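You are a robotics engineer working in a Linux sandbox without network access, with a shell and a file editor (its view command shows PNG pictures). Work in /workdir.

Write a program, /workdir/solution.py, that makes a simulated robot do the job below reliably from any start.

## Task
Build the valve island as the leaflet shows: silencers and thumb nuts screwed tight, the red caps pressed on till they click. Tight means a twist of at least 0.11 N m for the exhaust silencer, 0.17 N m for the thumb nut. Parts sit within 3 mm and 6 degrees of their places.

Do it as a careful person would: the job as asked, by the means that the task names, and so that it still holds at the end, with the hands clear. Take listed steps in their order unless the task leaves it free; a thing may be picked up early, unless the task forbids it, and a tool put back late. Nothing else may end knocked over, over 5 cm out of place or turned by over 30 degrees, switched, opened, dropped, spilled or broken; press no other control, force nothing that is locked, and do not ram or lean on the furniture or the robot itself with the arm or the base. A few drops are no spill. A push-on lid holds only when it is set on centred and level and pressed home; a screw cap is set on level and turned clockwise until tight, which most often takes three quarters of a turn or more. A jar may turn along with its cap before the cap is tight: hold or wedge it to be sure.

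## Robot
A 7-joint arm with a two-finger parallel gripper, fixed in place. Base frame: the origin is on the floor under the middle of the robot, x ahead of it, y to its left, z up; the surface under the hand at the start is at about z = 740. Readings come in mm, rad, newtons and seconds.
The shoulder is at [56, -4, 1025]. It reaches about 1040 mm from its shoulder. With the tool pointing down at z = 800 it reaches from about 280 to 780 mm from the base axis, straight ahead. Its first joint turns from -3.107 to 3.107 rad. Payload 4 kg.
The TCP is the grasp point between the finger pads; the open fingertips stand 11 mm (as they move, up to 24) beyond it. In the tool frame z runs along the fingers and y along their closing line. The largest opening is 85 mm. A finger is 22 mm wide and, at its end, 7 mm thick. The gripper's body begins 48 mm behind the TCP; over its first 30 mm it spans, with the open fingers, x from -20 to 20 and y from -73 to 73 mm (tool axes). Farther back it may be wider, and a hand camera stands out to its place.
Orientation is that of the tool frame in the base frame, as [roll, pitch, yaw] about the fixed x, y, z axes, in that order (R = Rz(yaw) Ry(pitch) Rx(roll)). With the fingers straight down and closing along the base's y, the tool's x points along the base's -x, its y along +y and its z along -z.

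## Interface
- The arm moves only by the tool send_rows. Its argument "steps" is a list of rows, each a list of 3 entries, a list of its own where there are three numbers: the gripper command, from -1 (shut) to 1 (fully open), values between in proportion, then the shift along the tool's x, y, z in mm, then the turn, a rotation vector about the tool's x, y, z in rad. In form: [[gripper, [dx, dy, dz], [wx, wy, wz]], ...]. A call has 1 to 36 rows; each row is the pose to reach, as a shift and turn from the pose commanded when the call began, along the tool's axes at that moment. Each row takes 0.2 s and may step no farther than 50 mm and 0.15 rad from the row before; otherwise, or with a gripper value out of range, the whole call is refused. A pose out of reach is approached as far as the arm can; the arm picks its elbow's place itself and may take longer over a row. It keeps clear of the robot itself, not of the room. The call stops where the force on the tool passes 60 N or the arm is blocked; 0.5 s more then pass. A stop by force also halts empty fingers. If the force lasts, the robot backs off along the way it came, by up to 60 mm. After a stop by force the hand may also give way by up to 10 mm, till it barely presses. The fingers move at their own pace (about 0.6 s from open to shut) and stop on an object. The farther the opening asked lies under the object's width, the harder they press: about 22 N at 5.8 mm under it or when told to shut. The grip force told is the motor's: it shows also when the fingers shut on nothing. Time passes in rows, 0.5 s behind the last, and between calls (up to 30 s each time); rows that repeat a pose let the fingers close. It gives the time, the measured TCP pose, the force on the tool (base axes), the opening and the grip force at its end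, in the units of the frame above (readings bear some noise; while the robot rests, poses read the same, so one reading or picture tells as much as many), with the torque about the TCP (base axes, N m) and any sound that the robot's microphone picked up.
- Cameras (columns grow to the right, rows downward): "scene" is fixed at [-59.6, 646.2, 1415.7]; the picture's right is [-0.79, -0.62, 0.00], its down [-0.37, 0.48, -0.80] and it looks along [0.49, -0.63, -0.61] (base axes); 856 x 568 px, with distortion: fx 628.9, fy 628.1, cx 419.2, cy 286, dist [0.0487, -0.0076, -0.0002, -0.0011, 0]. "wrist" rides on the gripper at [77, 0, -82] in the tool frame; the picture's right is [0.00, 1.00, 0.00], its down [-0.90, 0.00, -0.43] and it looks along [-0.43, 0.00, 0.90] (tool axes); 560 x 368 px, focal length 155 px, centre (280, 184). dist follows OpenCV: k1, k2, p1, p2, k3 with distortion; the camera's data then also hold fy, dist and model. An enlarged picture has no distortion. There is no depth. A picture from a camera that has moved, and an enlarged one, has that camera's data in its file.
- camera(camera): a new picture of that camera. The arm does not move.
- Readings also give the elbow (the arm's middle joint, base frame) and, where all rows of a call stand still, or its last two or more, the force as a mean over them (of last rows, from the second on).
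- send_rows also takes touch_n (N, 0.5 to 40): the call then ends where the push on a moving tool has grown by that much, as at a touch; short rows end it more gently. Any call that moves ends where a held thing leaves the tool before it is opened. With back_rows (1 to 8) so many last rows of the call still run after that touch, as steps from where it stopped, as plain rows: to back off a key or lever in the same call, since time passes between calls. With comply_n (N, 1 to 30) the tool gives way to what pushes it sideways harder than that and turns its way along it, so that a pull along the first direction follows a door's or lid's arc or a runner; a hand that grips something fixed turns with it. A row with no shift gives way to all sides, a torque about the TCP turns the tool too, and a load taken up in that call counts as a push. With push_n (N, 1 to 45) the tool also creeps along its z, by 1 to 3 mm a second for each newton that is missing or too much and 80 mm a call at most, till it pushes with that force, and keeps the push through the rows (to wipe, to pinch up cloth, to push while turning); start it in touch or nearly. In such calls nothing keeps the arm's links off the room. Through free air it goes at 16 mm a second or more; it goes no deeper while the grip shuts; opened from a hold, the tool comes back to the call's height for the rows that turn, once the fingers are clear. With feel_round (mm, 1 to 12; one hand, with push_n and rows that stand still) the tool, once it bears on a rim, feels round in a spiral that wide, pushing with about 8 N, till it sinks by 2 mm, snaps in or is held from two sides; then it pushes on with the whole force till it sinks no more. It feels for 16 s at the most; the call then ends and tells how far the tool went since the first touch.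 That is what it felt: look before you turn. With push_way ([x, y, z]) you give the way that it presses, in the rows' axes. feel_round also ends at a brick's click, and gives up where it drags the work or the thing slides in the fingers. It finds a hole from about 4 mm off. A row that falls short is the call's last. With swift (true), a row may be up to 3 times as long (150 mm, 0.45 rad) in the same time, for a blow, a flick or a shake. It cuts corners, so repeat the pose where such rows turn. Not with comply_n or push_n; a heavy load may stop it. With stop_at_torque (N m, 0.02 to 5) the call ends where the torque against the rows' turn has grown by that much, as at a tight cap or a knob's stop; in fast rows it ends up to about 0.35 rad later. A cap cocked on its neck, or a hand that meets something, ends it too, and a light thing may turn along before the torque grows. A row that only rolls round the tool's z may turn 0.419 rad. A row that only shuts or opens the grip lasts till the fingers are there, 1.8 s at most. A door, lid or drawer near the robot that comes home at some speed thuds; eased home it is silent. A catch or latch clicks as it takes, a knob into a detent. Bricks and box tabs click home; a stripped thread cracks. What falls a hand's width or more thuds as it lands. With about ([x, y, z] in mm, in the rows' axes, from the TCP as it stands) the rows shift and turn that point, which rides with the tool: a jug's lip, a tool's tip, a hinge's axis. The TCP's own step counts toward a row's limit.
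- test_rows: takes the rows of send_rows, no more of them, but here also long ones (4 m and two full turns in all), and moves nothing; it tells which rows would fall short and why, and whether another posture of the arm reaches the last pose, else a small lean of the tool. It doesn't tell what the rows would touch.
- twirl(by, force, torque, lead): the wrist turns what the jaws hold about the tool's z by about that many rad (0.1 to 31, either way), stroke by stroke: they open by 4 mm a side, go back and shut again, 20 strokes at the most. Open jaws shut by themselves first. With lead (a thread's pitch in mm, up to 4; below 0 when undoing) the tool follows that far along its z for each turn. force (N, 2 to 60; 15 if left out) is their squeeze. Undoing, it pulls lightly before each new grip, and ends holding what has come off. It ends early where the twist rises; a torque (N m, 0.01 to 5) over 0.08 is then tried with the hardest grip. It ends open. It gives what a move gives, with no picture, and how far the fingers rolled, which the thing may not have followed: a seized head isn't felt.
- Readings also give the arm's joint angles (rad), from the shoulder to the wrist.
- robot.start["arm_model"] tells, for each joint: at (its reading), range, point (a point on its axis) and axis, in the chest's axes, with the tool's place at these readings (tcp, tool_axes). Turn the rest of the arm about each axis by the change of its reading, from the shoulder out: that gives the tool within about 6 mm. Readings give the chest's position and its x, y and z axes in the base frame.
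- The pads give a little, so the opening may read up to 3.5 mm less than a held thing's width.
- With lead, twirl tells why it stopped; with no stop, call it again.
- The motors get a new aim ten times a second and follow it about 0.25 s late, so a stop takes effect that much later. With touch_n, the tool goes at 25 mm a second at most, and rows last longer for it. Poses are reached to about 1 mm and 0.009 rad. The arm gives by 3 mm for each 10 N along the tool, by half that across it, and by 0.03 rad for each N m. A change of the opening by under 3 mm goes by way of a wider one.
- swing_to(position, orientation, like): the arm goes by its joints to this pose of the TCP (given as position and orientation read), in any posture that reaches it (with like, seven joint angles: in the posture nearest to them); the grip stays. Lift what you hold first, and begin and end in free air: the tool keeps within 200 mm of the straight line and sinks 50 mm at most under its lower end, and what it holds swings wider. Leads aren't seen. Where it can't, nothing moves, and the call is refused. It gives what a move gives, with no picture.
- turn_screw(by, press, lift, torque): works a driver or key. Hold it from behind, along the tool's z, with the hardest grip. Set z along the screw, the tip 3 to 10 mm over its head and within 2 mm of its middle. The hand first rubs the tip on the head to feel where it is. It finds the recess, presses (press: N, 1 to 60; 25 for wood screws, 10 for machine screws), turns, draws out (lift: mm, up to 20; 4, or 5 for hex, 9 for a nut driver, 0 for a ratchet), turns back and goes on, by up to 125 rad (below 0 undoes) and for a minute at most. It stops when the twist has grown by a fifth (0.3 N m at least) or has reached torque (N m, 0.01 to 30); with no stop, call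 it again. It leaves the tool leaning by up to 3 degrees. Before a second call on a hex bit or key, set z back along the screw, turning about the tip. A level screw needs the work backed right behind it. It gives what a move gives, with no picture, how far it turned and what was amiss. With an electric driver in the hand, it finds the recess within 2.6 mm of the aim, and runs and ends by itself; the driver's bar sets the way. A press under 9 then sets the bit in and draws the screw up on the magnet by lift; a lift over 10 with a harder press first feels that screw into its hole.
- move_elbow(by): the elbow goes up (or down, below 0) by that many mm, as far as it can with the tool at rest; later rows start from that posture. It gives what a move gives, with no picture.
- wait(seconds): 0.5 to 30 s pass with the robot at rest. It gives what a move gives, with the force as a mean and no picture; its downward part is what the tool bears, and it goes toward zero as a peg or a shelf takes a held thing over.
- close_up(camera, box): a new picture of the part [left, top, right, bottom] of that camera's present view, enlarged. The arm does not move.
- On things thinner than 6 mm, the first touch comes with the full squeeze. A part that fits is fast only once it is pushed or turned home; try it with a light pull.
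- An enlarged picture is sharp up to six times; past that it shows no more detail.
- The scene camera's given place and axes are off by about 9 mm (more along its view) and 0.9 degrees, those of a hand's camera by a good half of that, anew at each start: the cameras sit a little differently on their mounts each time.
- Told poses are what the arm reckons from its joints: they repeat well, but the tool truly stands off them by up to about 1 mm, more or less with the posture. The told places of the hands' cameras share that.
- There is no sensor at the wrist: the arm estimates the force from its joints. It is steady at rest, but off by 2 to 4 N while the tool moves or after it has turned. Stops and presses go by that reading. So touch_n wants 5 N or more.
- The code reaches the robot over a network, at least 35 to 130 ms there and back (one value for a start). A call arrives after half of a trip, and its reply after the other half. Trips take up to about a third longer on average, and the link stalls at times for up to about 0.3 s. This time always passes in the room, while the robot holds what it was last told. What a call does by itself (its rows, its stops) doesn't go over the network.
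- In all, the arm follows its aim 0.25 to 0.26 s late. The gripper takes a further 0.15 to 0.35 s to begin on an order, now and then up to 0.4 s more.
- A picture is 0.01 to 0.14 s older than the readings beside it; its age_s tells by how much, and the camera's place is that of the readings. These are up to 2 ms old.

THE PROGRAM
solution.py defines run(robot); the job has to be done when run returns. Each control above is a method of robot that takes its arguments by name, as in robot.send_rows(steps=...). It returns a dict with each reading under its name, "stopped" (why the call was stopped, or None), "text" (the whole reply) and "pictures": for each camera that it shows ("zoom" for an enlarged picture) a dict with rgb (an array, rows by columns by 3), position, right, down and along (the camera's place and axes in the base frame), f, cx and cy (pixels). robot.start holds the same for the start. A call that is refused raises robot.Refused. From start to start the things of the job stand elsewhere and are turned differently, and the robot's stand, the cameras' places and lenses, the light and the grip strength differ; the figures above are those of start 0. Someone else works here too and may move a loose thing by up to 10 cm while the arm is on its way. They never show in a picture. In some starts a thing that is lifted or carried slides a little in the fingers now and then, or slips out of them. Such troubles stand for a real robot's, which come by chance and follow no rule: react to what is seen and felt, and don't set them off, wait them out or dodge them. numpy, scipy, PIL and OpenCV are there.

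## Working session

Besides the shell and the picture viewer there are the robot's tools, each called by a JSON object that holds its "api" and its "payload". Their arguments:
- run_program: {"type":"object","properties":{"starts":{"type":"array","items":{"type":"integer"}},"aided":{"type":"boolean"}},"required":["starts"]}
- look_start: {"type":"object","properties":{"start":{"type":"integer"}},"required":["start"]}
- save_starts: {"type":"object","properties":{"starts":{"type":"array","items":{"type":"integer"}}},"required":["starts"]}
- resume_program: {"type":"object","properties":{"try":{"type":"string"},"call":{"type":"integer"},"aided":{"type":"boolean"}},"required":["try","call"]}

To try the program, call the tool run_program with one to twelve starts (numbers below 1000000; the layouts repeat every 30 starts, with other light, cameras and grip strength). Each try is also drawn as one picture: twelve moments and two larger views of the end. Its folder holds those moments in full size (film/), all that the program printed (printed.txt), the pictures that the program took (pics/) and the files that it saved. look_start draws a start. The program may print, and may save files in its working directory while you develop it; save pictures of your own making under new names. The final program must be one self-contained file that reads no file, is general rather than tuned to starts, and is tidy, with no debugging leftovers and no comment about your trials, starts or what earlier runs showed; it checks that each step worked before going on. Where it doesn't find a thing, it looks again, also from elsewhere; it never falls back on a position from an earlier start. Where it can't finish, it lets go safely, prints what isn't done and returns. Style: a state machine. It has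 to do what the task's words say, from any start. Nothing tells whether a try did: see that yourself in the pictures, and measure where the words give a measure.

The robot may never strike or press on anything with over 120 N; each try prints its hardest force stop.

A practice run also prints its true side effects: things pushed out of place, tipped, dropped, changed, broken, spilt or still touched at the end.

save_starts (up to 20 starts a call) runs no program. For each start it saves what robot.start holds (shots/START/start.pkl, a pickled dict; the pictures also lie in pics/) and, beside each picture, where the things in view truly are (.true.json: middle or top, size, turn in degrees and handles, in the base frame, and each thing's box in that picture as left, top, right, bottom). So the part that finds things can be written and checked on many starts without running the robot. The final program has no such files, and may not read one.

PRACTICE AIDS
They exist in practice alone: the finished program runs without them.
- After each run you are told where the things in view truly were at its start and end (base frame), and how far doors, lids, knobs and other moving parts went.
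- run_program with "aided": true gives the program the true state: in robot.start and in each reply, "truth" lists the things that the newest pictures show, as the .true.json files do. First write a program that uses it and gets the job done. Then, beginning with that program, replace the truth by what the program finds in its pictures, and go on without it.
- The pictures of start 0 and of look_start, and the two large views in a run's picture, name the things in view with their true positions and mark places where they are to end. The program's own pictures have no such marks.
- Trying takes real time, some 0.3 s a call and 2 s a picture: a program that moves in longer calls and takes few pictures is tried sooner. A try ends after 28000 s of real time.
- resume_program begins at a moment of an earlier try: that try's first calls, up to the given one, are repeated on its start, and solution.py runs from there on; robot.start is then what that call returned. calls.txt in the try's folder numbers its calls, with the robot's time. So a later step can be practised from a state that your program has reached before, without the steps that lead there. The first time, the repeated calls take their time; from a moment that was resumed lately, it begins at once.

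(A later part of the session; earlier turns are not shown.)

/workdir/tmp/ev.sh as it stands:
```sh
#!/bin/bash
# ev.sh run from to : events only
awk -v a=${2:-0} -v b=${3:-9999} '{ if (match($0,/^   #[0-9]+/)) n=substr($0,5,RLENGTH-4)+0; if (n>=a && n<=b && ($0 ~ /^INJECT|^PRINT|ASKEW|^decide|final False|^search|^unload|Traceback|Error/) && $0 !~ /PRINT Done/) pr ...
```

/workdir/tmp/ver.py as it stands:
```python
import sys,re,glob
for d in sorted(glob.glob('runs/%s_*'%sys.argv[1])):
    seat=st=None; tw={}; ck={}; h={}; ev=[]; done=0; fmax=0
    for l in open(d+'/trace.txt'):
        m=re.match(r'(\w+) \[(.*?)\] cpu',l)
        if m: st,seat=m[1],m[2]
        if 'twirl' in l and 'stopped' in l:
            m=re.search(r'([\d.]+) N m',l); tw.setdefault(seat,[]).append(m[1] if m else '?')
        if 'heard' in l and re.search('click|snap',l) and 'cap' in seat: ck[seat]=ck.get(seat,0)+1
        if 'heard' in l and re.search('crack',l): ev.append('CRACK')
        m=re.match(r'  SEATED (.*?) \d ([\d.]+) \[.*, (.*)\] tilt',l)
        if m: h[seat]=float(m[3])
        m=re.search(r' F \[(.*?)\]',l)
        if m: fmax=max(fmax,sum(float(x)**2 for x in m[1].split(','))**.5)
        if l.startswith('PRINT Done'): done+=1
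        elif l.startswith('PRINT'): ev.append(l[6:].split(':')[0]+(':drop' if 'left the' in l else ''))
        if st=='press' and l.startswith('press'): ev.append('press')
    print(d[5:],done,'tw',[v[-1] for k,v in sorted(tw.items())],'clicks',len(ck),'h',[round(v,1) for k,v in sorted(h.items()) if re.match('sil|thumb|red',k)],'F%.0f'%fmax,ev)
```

{"api": "run_program", "payload": {"starts": [60,63,66,67,69,79], "aided": true}}

```text
start 60: the program ran to its end; ended at 1458 s after 636 calls; force stops 0; side effects: none; picture: runs/019_start60/film.png
truly, at the start (base frame, mm): green air valve middle [286.0, 63.0, 771.0], turned 58.0 degrees; solenoid coil middle [583.0, 130.0, 756.0], turned 28.0 degrees; green air valve middle [533.0, 179.0, 775.0], turned -114.0 degrees; solenoid coil middle [552.0, 410.0, 752.0], turned -54.0 degrees; orange air valve middle [412.0, 207.0, 775.0], turned 79.0 degrees; solenoid coil middle [582.0, 14.0, 752.0], turned 86.0 degrees; orange air valve middle [355.0, -7.0, 771.0], turned -43.0 degrees; solenoid coil middle [326.0, 382.0, 752.0], turned -115.0 degrees; blanking block middle [392.0, -499.0, 754.0], turned 6.0 degrees; clamp bar middle [509.0, -410.0, 760.0], turned -58.0 degrees; coil cap middle [611.0, 202.0, 750.0], turned -82.0 degrees; coil cap middle [609.0, 249.0, 750.0], turned 105.0 degrees; coil cap middle [759.0, 137.0, 746.0], turned 176.0 degrees; coil cap middle [627.0, 383.0, 746.0], turned -83.0 degrees; exhaust silencer middle [619.0, -243.0, 761.0], turned -159.0 degrees; thumb nut middle [482.0, -617.0, 749.0], turned -120.0 degrees
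truly, at the end (base frame, mm): green air valve middle [464.0, -43.0, 802.0], turned -90.0 degrees; solenoid coil middle [477.0, -79.0, 811.0], turned -46.0 degrees; green air valve middle [465.0, -149.0, 802.0], turned -90.0 degrees; solenoid coil middle [478.0, -183.0, 811.0], turned 171.0 degrees; orange air valve middle [465.0, -183.0, 802.0], turned -90.0 degrees; solenoid coil middle [477.0, -43.0, 811.0], turned 41.0 degrees; orange air valve middle [464.0, -79.0, 802.0], turned -90.0 degrees; solenoid coil middle [478.0, -149.0, 811.0], turned 141.0 degrees; blanking block middle [464.0, -113.0, 785.0], turned -90.0 degrees; clamp bar middle [450.0, -113.0, 803.0], turned -90.0 degrees; coil cap middle [477.0, -43.0, 831.0], turned -101.0 degrees; coil cap middle [477.0, -79.0, 831.0], turned -10.0 degrees; coil cap middle [478.0, -149.0, 831.0], turned 164.0 degrees; coil cap middle [478.0, -183.0, 831.0], turned 157.0 degrees; exhaust silencer middle [473.0, -253.0, 784.0], turned -168.0 degrees; thumb nut middle [451.0, -214.0, 816.0], turned -34.0 degrees
78 insert: the held thing left the tool (injected)
471 insert: the held thing left the tool (injected)
636 The valve island is built.

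start 63: the program ran to its end; ended at 1494 s after 655 calls; force stops 0; side effects: none; picture: runs/019_start63/film.png
truly, at the start (base frame, mm): green air valve middle [173.0, 602.0, 775.0], turned -64.0 degrees; solenoid coil middle [123.0, 731.0, 752.0], turned -96.0 degrees; green air valve middle [143.0, 327.0, 771.0], turned 100.0 degrees; solenoid coil middle [383.0, 683.0, 752.0], turned -57.0 degrees; orange air valve middle [231.0, 242.0, 771.0], turned 157.0 degrees; solenoid coil middle [421.0, 428.0, 752.0], turned -121.0 degrees; orange air valve middle [558.0, 362.0, 771.0], turned -145.0 degrees; solenoid coil middle [283.0, 340.0, 752.0], turned 175.0 degrees; blanking block middle [655.0, 335.0, 754.0], turned -160.0 degrees; clamp bar middle [710.0, 49.0, 760.0], turned -60.0 degrees; coil cap middle [41.0, 507.0, 750.0], turned 75.0 degrees; coil cap middle [159.0, 487.0, 750.0], turned -32.0 degrees; coil cap middle [117.0, 585.0, 750.0], turned -58.0 degrees; coil cap middle [38.0, 568.0, 746.0], turned -135.0 degrees; exhaust silencer middle [583.0, 141.0, 761.0], turned -179.0 degrees; thumb nut middle [360.0, 211.0, 749.0], turned 21.0 degrees
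truly, at the end (base frame, mm): green air valve middle [469.0, 259.0, 802.0], turned -45.0 degrees; solenoid coil middle [504.0, 244.0, 811.0], turned 114.0 degrees; green air valve middle [394.0, 334.0, 802.0], turned -45.0 degrees; solenoid coil middle [478.0, 269.0, 811.0], turned -102.0 degrees; orange air valve middle [494.0, 234.0, 802.0], turned -45.0 degrees; orange air valve middle [419.0, 309.0, 802.0], turned -45.0 degrees; solenoid coil middle [428.0, 318.0, 811.0], turned 100.0 degrees; blanking block middle [444.0, 284.0, 785.0], turned 135.0 degrees; clamp bar middle [434.0, 274.0, 803.0], turned -45.0 degrees; coil cap middle [478.0, 269.0, 831.0], turned 30.0 degrees; coil cap middle [428.0, 318.0, 831.0], turned -162.0 degrees; coil cap middle [503.0, 244.0, 831.0], turned 111.0 degrees; exhaust silencer middle [549.0, 191.0, 784.0], turned 56.0 degrees; thumb nut middle [506.0, 203.0, 816.0], turned 100.0 degrees; air manifold middle [438.0, 290.0, 778.0], turned -45.0 degrees; silencer stand middle [513.0, 85.0, 747.0], turned -58.0 degrees
220 insert: the held thing left the tool (injected)
293 insert: the held thing left the tool (injected)
655 Not done: red cap on valve 5

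start 66: the program ran to its end; ended at 634 s after 269 calls; force stops 0; side effects: none; picture: runs/019_start66/film.png
truly, at the start (base frame, mm): green air valve middle [349.0, 235.0, 771.0], turned -170.0 degrees; solenoid coil middle [49.0, 539.0, 752.0], turned -62.0 degrees; green air valve middle [118.0, 592.0, 750.0], turned 0.0 degrees; solenoid coil middle [62.0, 371.0, 752.0], turned 121.0 degrees; orange air valve middle [135.0, 480.0, 775.0], turned 128.0 degrees; solenoid coil middle [211.0, 693.0, 752.0], turned -166.0 degrees; orange air valve middle [283.0, 181.0, 771.0], turned -137.0 degrees; solenoid coil middle [423.0, 671.0, 752.0], turned 10.0 degrees; blanking block middle [652.0, 79.0, 754.0], turned 83.0 degrees; clamp bar middle [737.0, 125.0, 760.0], turned -63.0 degrees; coil cap middle [511.0, 423.0, 746.0], turned -82.0 degrees; coil cap middle [499.0, 356.0, 746.0], turned -105.0 degrees; coil cap middle [303.0, 657.0, 746.0], turned -129.0 degrees; coil cap middle [237.0, 468.0, 750.0], turned -166.0 degrees; exhaust silencer middle [648.0, 247.0, 761.0], turned 38.0 degrees; thumb nut middle [841.0, -34.0, 749.0], turned 134.0 degrees
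truly, at the end (base frame, mm): green air valve middle [430.0, 298.0, 802.0], turned -45.0 degrees; solenoid coil middle [49.0, 539.0, 752.0], turned -62.0 degrees; green air valve middle [504.0, 224.0, 802.0], turned -45.0 degrees; solenoid coil middle [62.0, 371.0, 752.0], turned 121.0 degrees; orange air valve middle [454.0, 274.0, 802.0], turned -45.0 degrees; solenoid coil middle [211.0, 693.0, 752.0], turned -166.0 degrees; solenoid coil middle [423.0, 671.0, 752.0], turned 10.0 degrees; blanking block middle [652.0, 79.0, 754.0], turned 83.0 degrees; clamp bar middle [737.0, 125.0, 760.0], turned -63.0 degrees; coil cap middle [511.0, 423.0, 746.0], turned -82.0 degrees; coil cap middle [499.0, 356.0, 746.0], turned -105.0 degrees; coil cap middle [303.0, 657.0, 746.0], turned -129.0 degrees; coil cap middle [237.0, 468.0, 750.0], turned -166.0 degrees; exhaust silencer middle [386.0, 353.0, 784.0], turned 44.0 degrees; thumb nut middle [841.0, -34.0, 749.0], turned 134.0 degrees; exhaust silencer middle [584.0, 156.0, 784.0], turned -143.0 degrees
93 insert: the held thing left the tool (injected)
185 carry: stopped in row 9: the held thing left the t
269 Not done: orange valve in pocket 5, blanking block

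start 67: the program ran to its end; ended at 1324 s after 548 calls; force stops 0; side effects: none; picture: runs/019_start67/film.png
truly, at the start (base frame, mm): green air valve middle [246.0, 511.0, 775.0], turned 43.0 degrees; solenoid coil middle [571.0, 505.0, 752.0], turned 124.0 degrees; green air valve middle [297.0, 365.0, 771.0], turned 109.0 degrees; solenoid coil middle [223.0, 441.0, 756.0], turned -105.0 degrees; orange air valve middle [253.0, 304.0, 771.0], turned -78.0 degrees; solenoid coil middle [269.0, 665.0, 756.0], turned 145.0 degrees; orange air valve middle [86.0, 652.0, 771.0], turned -57.0 degrees; solenoid coil middle [612.0, 281.0, 752.0], turned 39.0 degrees; blanking block middle [666.0, 274.0, 754.0], turned -41.0 degrees; clamp bar middle [782.0, 119.0, 760.0], turned -33.0 degrees; coil cap middle [225.0, 600.0, 750.0], turned 3.0 degrees; coil cap middle [152.0, 385.0, 746.0], turned 13.0 degrees; coil cap middle [384.0, 312.0, 746.0], turned 147.0 degrees; coil cap middle [106.0, 532.0, 750.0], turned -122.0 degrees; exhaust silencer middle [486.0, 175.0, 761.0], turned -143.0 degrees; thumb nut middle [523.0, 425.0, 749.0], turned -108.0 degrees
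truly, at the end (base frame, mm): green air valve middle [505.0, 295.0, 802.0], turned -45.0 degrees; solenoid coil middle [440.0, 379.0, 811.0], turned 78.0 degrees; green air valve middle [430.0, 369.0, 802.0], turned -45.0 degrees; solenoid coil middle [514.0, 304.0, 811.0], turned 105.0 degrees; orange air valve middle [455.0, 345.0, 802.0], turned -45.0 degrees; solenoid coil middle [539.0, 280.0, 811.0], turned 175.0 degrees; orange air valve middle [529.0, 271.0, 802.0], turned -45.0 degrees; solenoid coil middle [464.0, 355.0, 811.0], turned -7.0 degrees; blanking block middle [480.0, 320.0, 785.0], turned -45.0 degrees; clamp bar middle [469.0, 310.0, 803.0], turned -45.0 degrees; coil cap middle [225.0, 600.0, 750.0], turned 3.0 degrees; coil cap middle [152.0, 385.0, 746.0], turned 13.0 degrees; coil cap middle [440.0, 378.0, 831.0], turned 148.0 degrees; coil cap middle [106.0, 532.0, 750.0], turned -122.0 degrees; exhaust silencer middle [386.0, 425.0, 784.0], turned -101.0 degrees; thumb nut middle [398.0, 381.0, 816.0], turned 148.0 degrees
46 insert: the held thing left the tool (injected)
210 insert: the held thing left the tool (injected)
548 Not done: red cap on valve 1, red cap on valve 2,

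start 69: the program ran to its end; ended at 1380 s after 540 calls; force stops 0; side effects: none; picture: runs/019_start69/film.png
truly, at the start (base frame, mm): green air valve middle [610.0, 39.0, 771.0], turned -60.0 degrees; solenoid coil middle [570.0, 231.0, 756.0], turned 120.0 degrees; green air valve middle [395.0, 45.0, 771.0], turned -5.0 degrees; solenoid coil middle [598.0, 415.0, 756.0], turned -44.0 degrees; orange air valve middle [376.0, 511.0, 771.0], turned 69.0 degrees; solenoid coil middle [340.0, 56.0, 752.0], turned -109.0 degrees; orange air valve middle [679.0, 52.0, 771.0], turned 131.0 degrees; solenoid coil middle [402.0, -106.0, 752.0], turned 150.0 degrees; blanking block middle [328.0, -160.0, 754.0], turned -2.0 degrees; clamp bar middle [702.0, -285.0, 760.0], turned -94.0 degrees; coil cap middle [700.0, 320.0, 746.0], turned 20.0 degrees; coil cap middle [413.0, 99.0, 746.0], turned 95.0 degrees; coil cap middle [600.0, 494.0, 746.0], turned 175.0 degrees; coil cap middle [407.0, 326.0, 750.0], turned -176.0 degrees; exhaust silencer middle [587.0, -213.0, 761.0], turned -30.0 degrees; thumb nut middle [499.0, -449.0, 749.0], turned 138.0 degrees
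truly, at the end (base frame, mm): green air valve middle [515.0, 56.0, 802.0], turned -90.0 degrees; solenoid coil middle [528.0, 56.0, 811.0], turned -15.0 degrees; green air valve middle [515.0, -49.0, 802.0], turned -90.0 degrees; solenoid coil middle [529.0, -83.0, 811.0], turned -30.0 degrees; orange air valve middle [515.0, -83.0, 802.0], turned -90.0 degrees; solenoid coil middle [528.0, -48.0, 811.0], turned -169.0 degrees; orange air valve middle [515.0, 21.0, 802.0], turned -90.0 degrees; solenoid coil middle [529.0, 21.0, 811.0], turned -135.0 degrees; blanking block middle [515.0, -14.0, 785.0], turned -90.0 degrees; clamp bar middle [501.0, -14.0, 803.0], turned -90.0 degrees; coil cap middle [700.0, 320.0, 746.0], turned 20.0 degrees; coil cap middle [528.0, 56.0, 831.0], turned 81.0 degrees; coil cap middle [407.0, 326.0, 750.0], turned -176.0 degrees; exhaust silencer middle [523.0, 127.0, 784.0], turned 4.0 degrees; thumb nut middle [501.0, -114.0, 816.0], turned -155.0 degrees; exhaust silencer middle [523.0, -153.0, 784.0], turned 93.0 degrees
47 insert: the held thing left the tool (injected)
158 insert: the held thing left the tool (injected)
540 Not done: red cap on valve 1, red cap on valve 2,

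start 79: the program ran to its end; ended at 1563 s after 716 calls; force stops 0; side effects: none; picture: runs/019_start79/film.png
truly, at the start (base frame, mm): green air valve middle [287.0, 182.0, 771.0], turned 101.0 degrees; solenoid coil middle [536.0, 187.0, 756.0], turned 22.0 degrees; green air valve middle [507.0, 426.0, 771.0], turned -25.0 degrees; solenoid coil middle [270.0, 320.0, 752.0], turned -86.0 degrees; orange air valve middle [444.0, 191.0, 775.0], turned -78.0 degrees; solenoid coil middle [561.0, 315.0, 756.0], turned 24.0 degrees; orange air valve middle [303.0, 14.0, 771.0], turned 82.0 degrees; solenoid coil middle [357.0, 238.0, 756.0], turned -117.0 degrees; blanking block middle [310.0, -189.0, 754.0], turned -91.0 degrees; clamp bar middle [594.0, -417.0, 760.0], turned -94.0 degrees; coil cap middle [555.0, 402.0, 746.0], turned -70.0 degrees; coil cap middle [646.0, 276.0, 746.0], turned -129.0 degrees; coil cap middle [593.0, 244.0, 750.0], turned 80.0 degrees; coil cap middle [368.0, 140.0, 750.0], turned -53.0 degrees; exhaust silencer middle [316.0, -147.0, 761.0], turned -115.0 degrees; thumb nut middle [534.0, -262.0, 749.0], turned 159.0 degrees
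truly, at the end (base frame, mm): green air valve middle [465.0, -43.0, 802.0], turned -90.0 degrees; solenoid coil middle [478.0, -44.0, 811.0], turned -37.0 degrees; green air valve middle [465.0, -149.0, 802.0], turned -90.0 degrees; solenoid coil middle [478.0, -183.0, 811.0], turned 124.0 degrees; orange air valve middle [465.0, -183.0, 802.0], turned -90.0 degrees; solenoid coil middle [479.0, -148.0, 811.0], turned -51.0 degrees; orange air valve middle [465.0, -78.0, 802.0], turned -90.0 degrees; solenoid coil middle [478.0, -78.0, 811.0], turned 93.0 degrees; blanking block middle [465.0, -113.0, 785.0], turned -90.0 degrees; clamp bar middle [451.0, -113.0, 803.0], turned -90.0 degrees; coil cap middle [555.0, 402.0, 746.0], turned -70.0 degrees; coil cap middle [478.0, -149.0, 831.0], turned 77.0 degrees; coil cap middle [478.0, -79.0, 831.0], turned 18.0 degrees; coil cap middle [478.0, -43.0, 831.0], turned -58.0 degrees; exhaust silencer middle [473.0, 27.0, 784.0], turned -50.0 degrees; thumb nut middle [451.0, -12.0, 816.0], turned 107.0 degrees
91 insert: the held thing left the tool (injected)
153 insert: the held thing left the tool (injected)
716 Not done: red cap on valve 4, red cap on valve 5
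```

```bash
cd /workdir; ls runs | tail -20; python3 tmp/ver.py 019; cat build.sh; cat tmp/inject2.py
```

```text
017_start4
017_start8
018_start1
018_start13
018_start14
018_start15
018_start16
018_start17
018_start18
018_start32
018_start38
018_start4
018_start41
018_start5
019_start60
019_start63
019_start66
019_start67
019_start69
019_start79
019_start60 37 tw ['?', '?', '?', '0.21'] clicks 4 h [1.3, 1.2, 2.4, 1.2, -0.0, 0.7, -1.1, -0.8] F30 ['insert:drop', 'insert:drop', 'press', 'press', 'press', 'press', 'press', 'press', 'press', 'insert:drop', 'press', 'insert:drop', 'press', 'press', 'press', 'press', 'press', 'press', 'press', 'press', 'press', 'press', 'press', 'press', 'press', 'press', 'press', 'press', 'The valve island is built.\n']
019_start63 28 tw ['?', '?', '?', '?'] clicks 4 h [0.7, 1.9, 1.0, 2.7, 1.2, 0.9, -0.9, -0.0] F30 ['insert:drop', 'insert:drop', 'press', 'press', 'press', 'insert:drop', 'press', 'press', 'press', 'press', 'press', 'press', 'press', 'press', 'press', 'press', 'press', 'press', 'press', 'press', 'press', 'press', 'press', 'press', 'Not done']
019_start66 7 tw ['?', '?'] clicks 0 h [0.2, 0.3] F6 ['insert:drop', 'carry:drop', 'Not done']
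019_start67 22 tw ['?', '?', '?', '?'] clicks 1 h [3.6, -0.1, -0.5, -1.2, -1.6] F30 ['insert:drop', 'insert:drop', 'insert:drop', 'insert:drop', 'insert:drop', 'press', 'press', 'press', 'press', 'press', 'press', 'press', 'press', 'press', 'press', 'press', 'press', 'press', 'press', 'press', 'press', 'press', 'press', 'Not done']
019_start69 22 tw ['?', '?', '?', '?'] clicks 1 h [3.3, 0.5, 0.5, -0.7, -0.6] F30 ['insert:drop', 'insert:drop', 'check', 'insert:drop', 'insert:drop', 'insert:drop', 'insert:drop', 'insert:drop', 'press', 'press', 'press', 'press', 'press', 'press', 'press', 'press', 'press', 'press', 'press', 'press', 'press', 'press', 'press', 'press', 'press', 'press', 'Not done']
019_start79 26 tw ['?', '?', '?', '?'] clicks 3 h [0.5, 0.7, 2.6, 0.5, 0.4, -1.0, -0.9] F30 ['insert:drop', 'insert:drop', 'insert:drop', 'insert:drop', 'check', 'insert:drop', 'press', 'insert:drop', 'press', 'press', 'press', 'press', 'press', 'press', 'press', 'press', 'press', 'insert:drop', 'press', 'press', 'press', 'press', 'press', 'press', 'press', 'press', 'press', 'press', 'press', 'press', 'press', 'press', 'press', 'press', 'press', 'press', 'Not done']
#!/bin/bash
cd /workdir; cat src/[a-z]_*.py > solution.py
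[ -n "$1" ] && cat tmp/dev.py >> solution.py
[ "$1" = inject ] && cat tmp/inject.py >> solution.py
[ "$1" = inject2 ] && cat tmp/inject2.py >> solution.py
python3 -m py_compile solution.py && wc -l solution.py
# ---- dev only: lets parts go just over their seats, to practise the recovery
_I=dict(rng=None,per={})
_lower=Job.lower
def lower(J,target,step=2.0,slack=np.inf):
    if _I['rng'] is None: _I['rng']=np.random.default_rng(int(abs(sum(J.robot.start['position']))*10)+SEED)
    if J.held and J.held.final and slack==3.5 and J.seat.name not in _I['per']:
        _I['per'][J.seat.name]=1
        if _I['rng'].random()<(0.7 if J.seat.kind is CAP else CHANCE):
            up=_I['rng'].choice([0,0,8,20]); _lower(J,shift(z=up)@target,step,slack); _w('INJECT',J.seat.name,up)
            J.arm.grip(J.held.width+8); raise Trouble('the held thing left the tool (injected)')
    return _lower(J,target,step,slack)
Job.lower=lower
_search=Job.search
def search(J): return J.finish if J.searches[J.seat.kind]>=8 else _search(J)
Job.search=search
SEED,CHANCE=1,0.3
```

```bash
cd /workdir; cat src/h_job*
```

```text
# ---------------------------------------------------------------- the leaflet


class Mount:
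    """How a kind of part goes on, with the features that show its seat to the camera.

    Level is the seat's height on the manifold. Rim and entered are heights of the part's foot
    above the seat: where it stands if it misses the hole, and under which it is surely in.
    A part that would hide its seat from the camera is first held aside."""

    def __init__(self, level, rim, entered, *features, pitch=0.0, torque=0.0, aside=0.0):
        self.level, self.rim, self.entered = level, rim, entered
        self.pitch, self.torque, self.aside = pitch, torque, aside
        self.features = Kind("seat", None, Shape(*features, spacing=1), loose=False)


def pin(radius, height, chamfer, at=(0, 0)):
    return lathe((radius, 0), (radius, height - chamfer), (radius - chamfer, height), at=at)


POCKET = Mount(0.0, POCKET_DEPTH, 2.0, *[spot(4.4, 0, (0, y)) for y in (-14, 0, 14)])
MOUNTS = {
    SILENCER: Mount(-8.4, 8.4, 7.0, spot(6, 8.4), pitch=1.34, torque=0.17),
    GREEN: POCKET, ORANGE: POCKET, BLOCK: POCKET,
    BAR: Mount(28.0, 16.0, 3.0, *[pin(3, 16, 0.7, (x, 0)) for x, _ in STUDS], aside=-16.0),
    NUT: Mount(36.0, 8.0, 7.2, pin(3, 8, 0.7), pitch=1.0, torque=0.23),
    COIL: Mount(28.0, 34.0, 3.0, pin(4.5, 34, 1.1)),
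    CAP: Mount(52.6, 9.4, 3.0, pin(4.5, 9.4, 1.1))}


class Seat:
    """A place on the manifold for one part."""

    def __init__(self, kind, where, x, y):
        self.kind, self.mount, self.name = kind, MOUNTS[kind], f"{kind.name} {where}"
        self.local = shift(x, y, self.mount.level)
        self.thing = None
        self.felt = self.clicked = False  # whether the part was felt to bear, and heard to snap


def leaflet():
    """The seats in the leaflet's order."""
    seats = [Seat(SILENCER, f"in port {n + 1}", *at) for n, at in enumerate(PORTS)]
    seats += [Seat(kind, f"in pocket {n + 1}", POCKETS[n], 0)
              for kind, n in ((GREEN, 0), (GREEN, 3), (ORANGE, 1), (ORANGE, 4), (BLOCK, 2))]
    seats += [Seat(BAR, "on the studs", 0, STUDS[0][1])]
    seats += [Seat(NUT, f"on stud {n + 1}", *at) for n, at in enumerate(STUDS)]
    return seats + [Seat(kind, f"on valve {n + 1}", POCKETS[n], STEM[1])
                    for kind in (COIL, CAP) for n in (0, 1, 3, 4)]


# ---------------------------------------------------------------- the state machine

BENCH_HEIGHT = 740.0
STANDOFF = 55.0  # from a part, for the last look before taking it
HOVER = 30.0  # over a rim, for the last look before fitting
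NUT_GAP = 0.6  # left under a nut till both are on, so that the bar stays level
MOST_STATES = 150  # for one item of the agenda
MOST_TROUBLES = 8


class Job:
    """The state machine. Each state is a method that returns the next one, or None at the end."""

    def __init__(self, robot):
        self.robot, self.arm = robot, Arm(robot)
        self.bench = self.plan = None
        self.seats, self.agenda = leaflet(), []
        for seat in self.seats:
            self.agenda += self.items_for(seat)
        self.seat = self.part = self.grasp = self.held = None
        self.last_seen = {}  # where a part of a kind went missing
        self.searches = dict.fromkeys(PARTS, 0)
        self.states = self.troubles = 0
        self.surveyed = self.audited = self.aligned = False

    def items_for(self, seat):
        """The (state, seat) items that put a part on and make it fast."""
        items = [(self.fetch, seat)]
        if seat.kind is SILENCER:
            items.append((self.tighten, seat))
        elif seat.kind is CAP:
            items.append((self.press, seat))
        elif seat.kind is NUT:
            items.append((self.run_down, seat))
            first, second = (other for other in self.seats if other.kind is NUT)
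            if seat is second or second.thing:
                items += [(self.tighten, nut) for nut in (first, second, first)]
        return items

    def run(self):
        state = self.locate
        while state:
            self.states += 1
            try:
                state = state()
            except (Trouble, self.robot.Refused, ArithmeticError, ValueError, cv2.error) as trouble:
                print(f"{state.__name__}: {trouble}")
                self.troubles += 1
                state = None if state == self.finish else self.recover
            if state and (self.troubles > MOST_TROUBLES or self.states > MOST_STATES):
                state = self.finish
        if self.agenda:
            print("Not done:", ", ".join(dict.fromkeys(seat.name for _, seat in self.agenda)))
        else:
            print("The valve island is built.")

    # helpers

    def move(self, target):
        """Goes over everything to a pose. The wrist passes its dead point by a swing, high up."""
        arm, plan = self.arm, self.plan
        if awkward(arm.joints):
            leaning, plumb = plan.swing_ends(arm.aim, self.held)
            arm.follow(plan.way(leaning, self.held))
            arm.swing_to(plumb, plumb)
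        if awkward(arm.posture(target)):
            leaning, plumb = plan.swing_ends(target, self.held)
            arm.go(plan.way(plumb, self.held))
            arm.swing_to(leaning, target)
        arm.go(plan.way(target, self.held))
        arm.raise_elbow()

    def slide(self, target, step=15.0):
        """Goes straight to a pose nearby."""
        self.arm.go(self.arm.line(self.arm.aim, target, step))

    def lower(self, target, step=2.0, slack=np.inf):
        """Goes straight toward a pose till it touches, which must be within slack of the pose.

        The force reading is noisy in motion, so an earlier touch is felt for a second time."""
        for _ in range(2):
            self.arm.straight(target, step, touch_n=7)
            if self.held and not self.holding():
                raise Trouble("the part has left the fingers")
            if norm(self.arm.tool[:3, 3] - target[:3, 3]) < slack:
                return
        raise Trouble("something is in the way")

    def holding(self):
        return abs(self.arm.gap - self.held.width) < 3.5

    def in_hand(self):
        return Thing(self.held.part.kind, self.arm.tool @ inverse(self.held.hold))

    def place_of(self, seat):
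        return self.bench.manifold.place @ seat.local

    def close_look(self, thing):
        return self.arm.look(thing.middle, 1.0 if thing.kind is BAR else 3.0)

    def study(self, point, reach, zoom):
        """Takes a picture and brings what is known about a point up to date."""
        view = self.arm.look(point, zoom)
        self.bench.update(view.behind([self.in_hand()] if self.held else []), point, reach)
        return view

    def circle(self, point, spins, eye):
        """Takes the camera to one side of a point after another, and yields at each."""
        for spin in sorted(spins, key=lambda spin: -spin * self.arm.joints[6]):
            yaw = heading(self.arm.outward(point)) + spin
            self.move(self.plan.sight(point + rot(yaw * Z) @ eye, point, yaw))
            yield

    def realign(self):
        """Measures anew where the manifold stands, and moves all that belongs to it along."""
        bench, point, self.aligned = self.bench, self.bench.manifold.middle, True
        views = [self.arm.look(point, 1.3).behind([self.in_hand()] if self.held else [])
                 for _ in self.circle(point, (-2, 0, 2), (60, 0, 260))]
        place = find_island(bench.manifold, bench.fitted, views)
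        if place is None:
            raise Trouble("the manifold does not show")
        if self.held and self.held.final:
            self.held.goal = place @ inverse(bench.manifold.place) @ self.held.goal
        bench.manifold.place = place
        for seat in self.seats:
            if seat.thing:
                seat.thing.place = self.place_of(seat) @ shift(
                    z=seat.thing.place[2, 3] - self.place_of(seat)[2, 3])

    def done(self):
        """Strikes the present item off the agenda."""
        self.agenda.pop(0)
        self.states, self.troubles, self.aligned = 0, 0, False
        return self.choose

    def lose(self, kind, point):
        """Notes where a part went missing; the search for it begins there."""
        self.last_seen[kind], self.searches[kind] = point, 0

    def missing(self):
        """Whether fewer loose parts of the present kind are known than are still needed."""
        kind = self.seat.kind
        return len(self.bench.parts(kind)) < sum(seat.kind is kind and not seat.thing
                                                 for seat in self.seats)

    # getting to know the bench

    def locate(self):
        """Spots the manifold in a wide picture; after a failure it looks from elsewhere."""
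        arm = self.arm
        if self.troubles:
            azimuth = 0.35 * (self.troubles // 2) * (-1) ** self.troubles
            x, y, _ = arm.shoulder + 450 * rot(azimuth * Z)[:, 0]
            arm.follow(arm.sweep(arm.aim, pointing_down((x, y, BENCH_HEIGHT + 340), azimuth)))
        middle = np.array([400, 0, BENCH_HEIGHT + MANIFOLD_HEIGHT])
        mark, place = spot_manifold(arm.look(), middle, 800, np.radians(np.arange(0, 180, 4)), 2.5)
        if mark < 0.2:
            raise Trouble("the manifold is not in sight")
        if place[:3, 1] @ arm.outward(place[:3, 3]) < 0:
            place = place @ turn(np.pi * Z)
        self.bench = Bench(place)
        self.plan = Planner(arm, self.bench)
        return self.calibrate

    def calibrate(self):
        """Looks at the manifold from several sides to learn its pose and the camera's."""
        arm, guess = self.arm, self.bench.frame
        middle, views = guess[:3, 3], []
        for quarter, ahead, aside, height in ((0, 55, 0, 270), (0, 120, 0, 200), (1, 40, 70, 200),
                                              (1, 40, -70, 200), (2, -30, 0, 210)):
            yaw = heading(guess[:, 0]) + quarter * np.pi / 2
            self.move(self.plan.sight(middle + rot(yaw * Z) @ (ahead, aside, height), middle, yaw))
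            views.append(arm.look(middle, 2.0))
        traces = [trace for trace in (trace_rings(view, guess) for view in views) if trace]
        if len(traces) < 4:
            raise Trouble("the manifold's pockets do not show")
        correction, place, misfit = calibrate(traces)
        if misfit > 1.5:
            raise Trouble("the views of the manifold disagree")
        arm.correction, arm.tint = correction, arm.tint * colour_cast(views[0])
        for view in views:
            view.pose = view.told @ correction
        self.bench.frame, self.bench.manifold.place = place, facing_front(place, views)
        return self.survey

    def survey(self):
        """Looks over the whole bench from high up."""
        bench, wide, close = self.bench, [], []
        yaw = heading(bench.frame[:, 1])
        for x, (y, eye) in product((380, 0, -400), ((-20, 55), (280, 120))):
            self.move(self.plan.sight(bench.at(x, eye, 400), bench.at(x, y), yaw))
            wide.append(self.arm.look())
            close.append((self.arm.look(bench.at(x, y), 2.2), bench.at(x, y)))
        bench.find_scenery(wide)
        for view, point in close:
            bench.discover(view, point, 380)
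        self.surveyed, self.states, self.troubles = True, 0, 0
        return self.choose

    def search(self):
        """Looks from three sides at one more part of the bench, first where a part was lost."""
        bench, kind, views = self.bench, self.seat.kind, []
        around = self.last_seen.get(kind)
        points = [bench.at(x, y) for x in range(-500, 520, 200) for y in (-120, 70, 260)]
        if around is not None:
            points += [np.r_[around[:2], bench.level], bench.at(-90, 0), bench.at(90, 0)]
            points.sort(key=lambda point: norm(point - around))
        if self.searches[kind] >= 2 * len(points):
            return self.finish
        lap, index = divmod(self.searches[kind], len(points))
        point, known = points[index], len(bench.parts(kind))
        self.searches[kind] += 1
        for _ in self.circle(point, np.array([-2, 0, 2]) * (1 - 0.3 * lap), (90, 0, 260)):
            if not bench.find_scenery([]):
                bench.find_scenery([self.arm.look()])
            views.append(self.study(point + 20 * Z, 240, 1.8))
            if len(bench.parts(kind)) > known:
                return self.choose
        bench.find_askew(kind, views, point)
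        return self.choose

    # taking a part

    def choose(self):
        if not self.agenda:
            return self.audit
        state, self.seat = self.agenda[0]
        return state

    def fetch(self):
        """Chooses a loose part for the present seat. A lost one is sought: it may be in the way."""
        kind, goal = self.seat.kind, self.place_of(self.seat)[:3, 3]
        parts, intruders = self.bench.parts(kind), self.bench.intruders()
        if not parts or kind in self.last_seen and self.missing() and self.searches[kind] < 3:
            return self.search
        self.part = min(parts, key=lambda part: (
            part not in intruders, norm(part.middle - goal) + 400 * (not part.upright)))
        return self.inspect

    def refind(self):
        """Takes the part of the chosen kind that is nearest now; gives how far off it is."""
        kind, before = self.part.kind, self.part.middle
        parts = self.bench.parts(kind)
        self.part = min(parts, key=lambda part: norm(part.middle - before), default=self.part)
        off = norm(self.part.middle - before) if parts else np.inf
        if off > 40:
            self.lose(kind, before)
        return off

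    def inspect(self):
        """Looks at the chosen part and its neighbours from above; twice if it is not plain."""
        point = self.part.middle
        height, zoom = (260, 1.6) if self.part.kind is BAR else (210, 1.8)
        self.move(self.plan.above(point, height))
        first = self.study(point, 150, zoom)
        if self.refind() > 40:
            return self.choose
        if not self.part.upright or self.part.mark < 0.75:
            yaw = heading(self.arm.outward(point)) + np.pi / 2
            self.move(self.plan.sight(point + rot(yaw * Z) @ (120, 0, 170), point, yaw))
            self.bench.check(self.part, [self.arm.look(point, 1.5 * zoom), first], afresh=True)
            if self.refind() > 40:
                return self.choose
        return self.decide

    def decide(self):
        """Plans a grasp that fits the part, or else one that moves it or what is in its way."""
        part, seat = self.part, self.seat
        self.grasp = self.plan.direct(part, self.place_of(seat)) if part.kind is seat.kind else None
        near = sorted((other for other in self.bench.loose
                       if other.kind in PARTS and norm(other.middle - part.middle) < 110),
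                      key=lambda other: norm(other.middle - part.middle))
        for other in dict.fromkeys(self.bench.intruders() + near):
            if not self.grasp:
                self.part, self.grasp = other, self.plan.restage(other)
        if not self.grasp:
            raise Trouble(f"no way to take the {part.kind.name}")
        return self.pick

    def pick(self):
        """Looks once more from close by, then takes the part."""
        arm, grasp, part = self.arm, self.grasp, self.part
        arm.opening = grasp.opening
        self.move(grasp.tool @ shift(z=-STANDOFF))
        self.study(part.middle, 70, 1.2 if part.kind is BAR else 2.4)
        if self.refind() > 4:
            return self.choose
        if self.part is not part or self.plan.pick_cost(grasp) == np.inf:
            return self.decide
        arm.opening = grasp.opening
        self.plan.tried.append(grasp.tool)
        self.slide(grasp.tool @ shift(z=-STANDOFF + 8))
        self.lower(grasp.tool, 5.0, slack=2.5)
        return self.grip

    def grip(self):
        """Shuts the fingers if the part is still between them, and notes how it sits there."""
        arm, grasp, part = self.arm, self.grasp, self.part
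        self.bench.loose.remove(part)
        view = self.close_look(part).behind(self.bench.screens())
        seen = settle(part.kind, part.place, [view], (1.3, 0.8))
        mark, share = judge(part.kind, seen.place, view)
        if mark > 0.5 or share < 0.4:
            arm.grip(0.0)
        if abs(arm.gap - grasp.width) > 3.5:
            self.lose(part.kind, part.middle)
            raise Trouble(f"the {part.kind.name} is not between the fingers")
        view = self.close_look(part)
        x, _, z = (inverse(grasp.tool) @ view.tool)[:3, 3]
        place = view.tool @ inverse(grasp.hold @ shift(x, 0, z))
        level = rot(heading(view.tool[:3, 1]) * Z)
        place = refine(part.shape, place, [view], (0, 1, 0, 0, 0, 0), level, (1.5, 0.8, 0.6))
        grasp.hold = inverse(place) @ view.tool
        grasp.seeming = inverse(place) @ fit_in_hand(part.shape, place, view)
        self.held = grasp
        return self.carry if grasp.final else self.set_down

    def gauge(self, view):
        """Measures how the part sits in the fingers; gives how far it has slid and turned."""
        held = self.held
        expected = view.tool @ inverse(held.hold)
        place = find_in_hand(held.part.kind, expected @ held.seeming, view)
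        if place is None:
            raise Trouble("the part does not show in the fingers")
        place = place @ inverse(held.seeming)
        held.hold = inverse(place) @ view.tool
        middle = held.part.shape.middle
        return (view.tool[:3, :3].T @ (apply(place, middle) - apply(expected, middle)),
                norm(rotvec(place @ inverse(expected))))

    def release(self, spare=RELEASE):
        """Opens the fingers a little and draws them back."""
        arm, width, self.held = self.arm, self.held.width, None
        arm.ease()
        arm.grip(width + spare)
        self.slide(arm.aim @ shift(z=-STANDOFF))

    def set_down(self):
        """Sets the held part down on open bench."""
        held = self.held
        self.move(shift(z=HOVER) @ held.goal @ held.hold)
        slid, turned = self.gauge(self.study(held.goal[:3, 3], 90, 1.6))
        if turned > 0.1 or norm(slid) > 2 or not self.plan.free(held, held.goal, 6, held.hold):
            return self.unload
        self.slide(shift(z=6) @ held.goal @ held.hold)
        self.lower(shift(z=-2.5) @ held.goal @ held.hold, slack=9.0)
        fall = held.part.shape.heights(held.goal)[0] - self.bench.level
        self.part = Thing(held.part.kind, shift(z=-fall) @ held.goal)
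        self.bench.loose.append(self.part)
        self.release(14)
        return self.inspect if self.part.kind is self.seat.kind else self.choose

    def unload(self):
        """Chooses where to set down a part that cannot go where it was meant to."""
        held = self.held
        held.part.place = self.arm.tool @ inverse(held.hold)
        _, held.goal = self.plan.lay_down(held, self.plan.free_spots(held.part))
        if held.goal is None:
            raise Trouble("no place to set the part down")
        held.final = False
        return self.set_down

    # fitting it

    def carry(self):
        """Brings the part over its seat, and measures both in one picture."""
        held, mount = self.held, self.seat.mount
        over = (mount.rim + HOVER) * Z + mount.aside * self.bench.manifold.place[:3, 1]
        self.move(pose(over) @ held.goal @ held.hold)
        middle = (self.in_hand().middle + held.goal[:3, 3]) / 2
        view = self.arm.look(middle, 1.4 if self.seat.kind is BAR else 3.0)
        slid, turned = self.gauge(view)
        x, _, _ = inverse(held.hold)[:3, 3]
        tilt = np.arccos(min(-held.hold[2, 2], 1.0))
        if tilt > 0.15 or (mount.pitch and (tilt > 0.04 or abs(x) > 1.2)):
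            return self.unload
        mark, place = self.sight_seat(view.behind([self.in_hand()]))
        expected = self.place_of(self.seat)
        if not self.aligned and (mark < 0.4 or norm((place - expected)[:3, 3]) > 1.5):
            self.realign()
            return self.carry
        held.goal = pose(place[:3, 3], (place @ inverse(expected) @ held.goal)[:3, :3])
        if self.plan.crowding(held.goal @ held.hold, (held.width + RELEASE,)) == np.inf:
            return self.unload
        return self.insert

    def sight_seat(self, view):
        """The mark of the present seat's features in a view, and their pose."""
        seat, expected = self.seat, self.place_of(self.seat)
        features = seat.mount.features
        view = view.behind(thing for thing in self.bench.fitted if thing.kind is not BAR
                           and norm(thing.middle[:2] - expected[:2, 3]) > 20)
        spin = 0.004 * (seat.kind is BAR)
        place = refine(features.shape, expected, [view], (0.7, 0.7, 0, 0, 0, spin))
        mark = judge(features, place, view)[0] * (norm((place - expected)[:3, 3]) < 3)
        return mark, place if mark > 0.4 else expected

    def height(self):
        """How high the held part's foot is above its seat."""
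        return self.in_hand().place[2, 3] - self.held.goal[2, 3]

    def insert(self):
        """Lowers the part till it bears, feeling round for the hole if it stands on the rim."""
        arm, held, mount = self.arm, self.held, self.seat.mount
        seated, arm.clicked = held.goal @ held.hold, False
        self.slide(shift(z=mount.rim + HOVER - 5) @ seated)
        self.lower(shift(z=mount.rim + 4) @ seated, 5.0, slack=3.5)
        self.lower(shift(z=-2.5) @ seated)
        if self.height() > mount.entered:
            arm.push(8, feel_round=2)
            if not self.holding():
                raise Trouble("the part has left the fingers")
        if self.height() > mount.entered:
            self.slide(shift(z=HOVER) @ arm.tool)
            self.troubles += 0.5
            return self.carry
        if mount.pitch:
            return self.screw_on
        return self.snap_on if held.part.kind is CAP else self.leave

    def screw_on(self):
        """Gives the part its first turns."""
        self.arm.push(6)
        self.arm.twirl(3 * np.pi, lead=self.seat.mount.pitch, torque=self.seat.mount.torque)
        return self.leave

    def snap_on(self):
        """Presses the held cap home, and listens for its click."""
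        self.arm.push(10)
        self.seat.clicked = self.arm.clicked
        return self.leave

    def presume(self, height, felt):
        """Takes the part to be on its seat, and puts a check of that on the agenda."""
        seat = self.seat
        seat.thing, seat.felt = Thing(seat.kind, shift(z=height) @ self.place_of(seat)), felt
        self.bench.fitted.append(seat.thing)
        self.agenda[0] = (self.check, seat)

    def leave(self):
        """Lets go of the part on its seat."""
        self.presume(max(self.height(), 0) if self.seat.mount.pitch else 0.0, felt=True)
        self.release()
        return self.check

    def check(self):
        """Sees that the part is on its seat: from where the hand is, or else from two sides."""
        highest = self.seat.mount.entered + 1
        if self.seen_seated([self.close_look(self.seat.thing)], highest) is None:
            self.measure(highest)
        return self.done()

    def seen_seated(self, views, highest):
        """The height of the part on the present seat, or None if the views do not show it there."""
        thing, mount = self.seat.thing, self.seat.mount
        bare = mount is POCKET and any(self.sight_seat(view)[0] > 0.8 for view in views)
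        views = self.bench.screened(views, thing.middle, but=thing)
        if views and not bare:
            seen = find_seated(thing, views)
            off = (inverse(self.place_of(self.seat)) @ seen.place)[:3, 3]
            least = 0.7 if mount is POCKET and not self.seat.felt else 0.5
            if (seen.mark > least and norm(off[:2]) < 2.5 and -3.5 < off[2] < highest
                    and seen.place[2, 2] > (0.99 if mount.pitch else 0.997)):
                thing.place = seen.place if mount.pitch else thing.place
                return off[2]
        return None

    def measure(self, highest):
        """The height of the part on the present seat, seen from two opposite sides."""
        seat, point = self.seat, self.seat.thing.middle
        height = self.seen_seated([self.close_look(seat.thing) for _ in self.circle(
            point, (-np.pi / 2, np.pi / 2), (77, 0, 160))], highest)
        if height is None and not self.aligned:
            self.realign()
            return self.measure(highest)
        if height is None:
            self.bench.fitted.remove(seat.thing)
            seat.thing, seat.clicked = None, False
            self.lose(seat.kind, point)
            others = [item for item in self.agenda if item[1] is not seat]
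            self.agenda = self.items_for(seat) + others
            raise Trouble(f"the {seat.name} is not in its place")
        return height

    # making it fast

    def screw(self, angle):
        """Turns the part on the present seat; True if it became tight."""
        arm, seat = self.arm, self.seat
        grasp, point = Grasp(seat.thing, Y, -Z, BITES[seat.kind][0]), seat.thing.place[:3, 3]
        tool = pointing_down(point + grasp.hold[2, 3] * Z, heading(arm.outward(point)) + np.pi / 2)
        arm.opening = grasp.width + 11
        self.move(tool @ shift(z=-STANDOFF))
        self.slide(tool @ shift(z=-25))
        self.lower(tool, 5.0, slack=2.5)
        twist = arm.twirl(angle, lead=seat.mount.pitch, torque=seat.mount.torque)
        self.slide(arm.aim @ shift(z=-STANDOFF))
        return twist >= seat.mount.torque - 0.04

    def run_down(self):
        """Turns a nut down till it nearly meets the bar."""
        way = self.measure(self.seat.mount.rim) - NUT_GAP
        if way < 0.5:
            return self.done()
        self.screw(min(way / self.seat.mount.pitch * 2 * np.pi, 15))
        return self.run_down

    def tighten(self):
        """Turns a part till the twist is reached with the part down on its seat."""
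        tight, height = self.screw(15), self.measure(self.seat.mount.rim)
        if tight and height < (2.5 if self.seat.kind is SILENCER else 1.5):
            return self.done()
        if tight:
            raise Trouble(f"the {self.seat.name} jams above its seat")
        return self.tighten

    def press(self):
        """Presses a cap with the shut fingers, unless it has clicked already."""
        arm, seat = self.arm, self.seat
        if seat.clicked:
            return self.done()
        top = seat.thing.place[:3, 3] + (2 * CAP.shape.half[2] + fingertip(0)) * Z
        tool = pointing_down(top, heading(self.bench.frame[:, 0]))
        arm.opening = 0.0
        self.move(shift(z=15) @ tool)
        self.lower(shift(z=-5) @ tool)
        arm.push(32, rows=12)
        self.slide(shift(z=STANDOFF) @ arm.tool)
        arm.grip(30.0)
        self.measure(3.0)
        return self.done()

    # the end, and troubles

    def audit(self):
        """Checks once more that the parts which hold the others on are all in place."""
        if self.audited:
            return self.finish
        self.audited = True
        self.agenda = [(self.check, seat) for seat in self.seats
                       if seat.kind in (SILENCER, NUT, CAP)]
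        self.move(self.plan.above(self.bench.at(0, 0, 80), 200, heading(self.bench.frame[:, 1])))
        return self.choose

    def recover(self):
        """Frees the hand after a trouble and goes on from what is then seen."""
        arm = self.arm
        if not self.surveyed:
            return self.locate
        self.aligned = False
        if self.held and self.holding():
            arm.straight(shift(z=HOVER) @ arm.tool)
            return self.unload
        if self.held:
            point = arm.tool[:3, 3]
            self.lose(self.held.part.kind, point)
            if self.held.final and norm((point - self.held.goal[:3, 3])[:2]) < 15:
                self.presume(0.0, felt=False)
            self.held = None
        arm.grip(min(max(arm.opening, arm.gap + 10), FULL_GAP))
        arm.straight(arm.tool @ shift(z=-STANDOFF))
        return self.choose

    def finish(self):
        """Lets go of anything held and takes the hand clear."""
        arm = self.arm
        if self.held and self.holding():
            arm.straight(shift(z=-200) @ arm.aim, 5.0, touch_n=7)
            arm.grip(self.held.width + RELEASE)
        rise = max(BENCH_HEIGHT + 250 - arm.aim[2, 3], 0)
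        arm.straight(shift(z=rise) @ arm.aim)


def run(robot):
    Job(robot).run()
```

```bash
cd /workdir; for s in 63 67 69 79; do echo == $s; grep -v '^ *$' runs/019_start$s/printed.txt | cut -c1-200 | uniq -c | head -40; done; cat tmp/f.sh tmp/tr.sh
```

```text
== 63
      1 220 insert: the held thing left the tool (injected)
      1 293 insert: the held thing left the tool (injected)
      1 655 Not done: red cap on valve 5
== 67
      1 46 insert: the held thing left the tool (injected)
      1 210 insert: the held thing left the tool (injected)
      1 548 Not done: red cap on valve 1, red cap on valve 2, 
== 69
      1 47 insert: the held thing left the tool (injected)
      1 158 insert: the held thing left the tool (injected)
      1 540 Not done: red cap on valve 1, red cap on valve 2, 
== 79
      1 91 insert: the held thing left the tool (injected)
      1 153 insert: the held thing left the tool (injected)
      1 716 Not done: red cap on valve 4, red cap on valve 5
#!/bin/bash
tmp/ev.sh $1 ${2:-0} ${3:-9999} 80 | sed 's/carry: the held thing left the tool (injected)/-/' | grep -v '^[0-9]* -$' | uniq -f1 | awk '{printf "%s | ", $0} END {print ""}' | sed 's/green valve/GV/g; s/orange valve/OV/g; s/silencer/SIL/g; s/blanking block/BLK/g; s/clamp bar/BAR/g; s/thumb nut/NUT/g; s/red cap/CAP/g; s/is not in its place/NOT/g; s/ open / o/g; s/ tilt / t/g; s/ goal / /g; s/  */ /g' | cut -c1-${4:-1000}
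#!/bin/bash
# tr.sh run from to
awk -v a=$2 -v b=$3 '{ if (match($0,/^   #[0-9]+/)) n=substr($0,5,RLENGTH-4)+0; if (n>=a && n<=b) print }' runs/$1/trace.txt | grep -v 'close_up\|camera $' | sed -e 's/stopped: stopped in row/STOP/; s/the force on the tool changed by as much as was aske/touch/; s/send_ //; s/, /,/g' | cut -c1-${4:-150}
```

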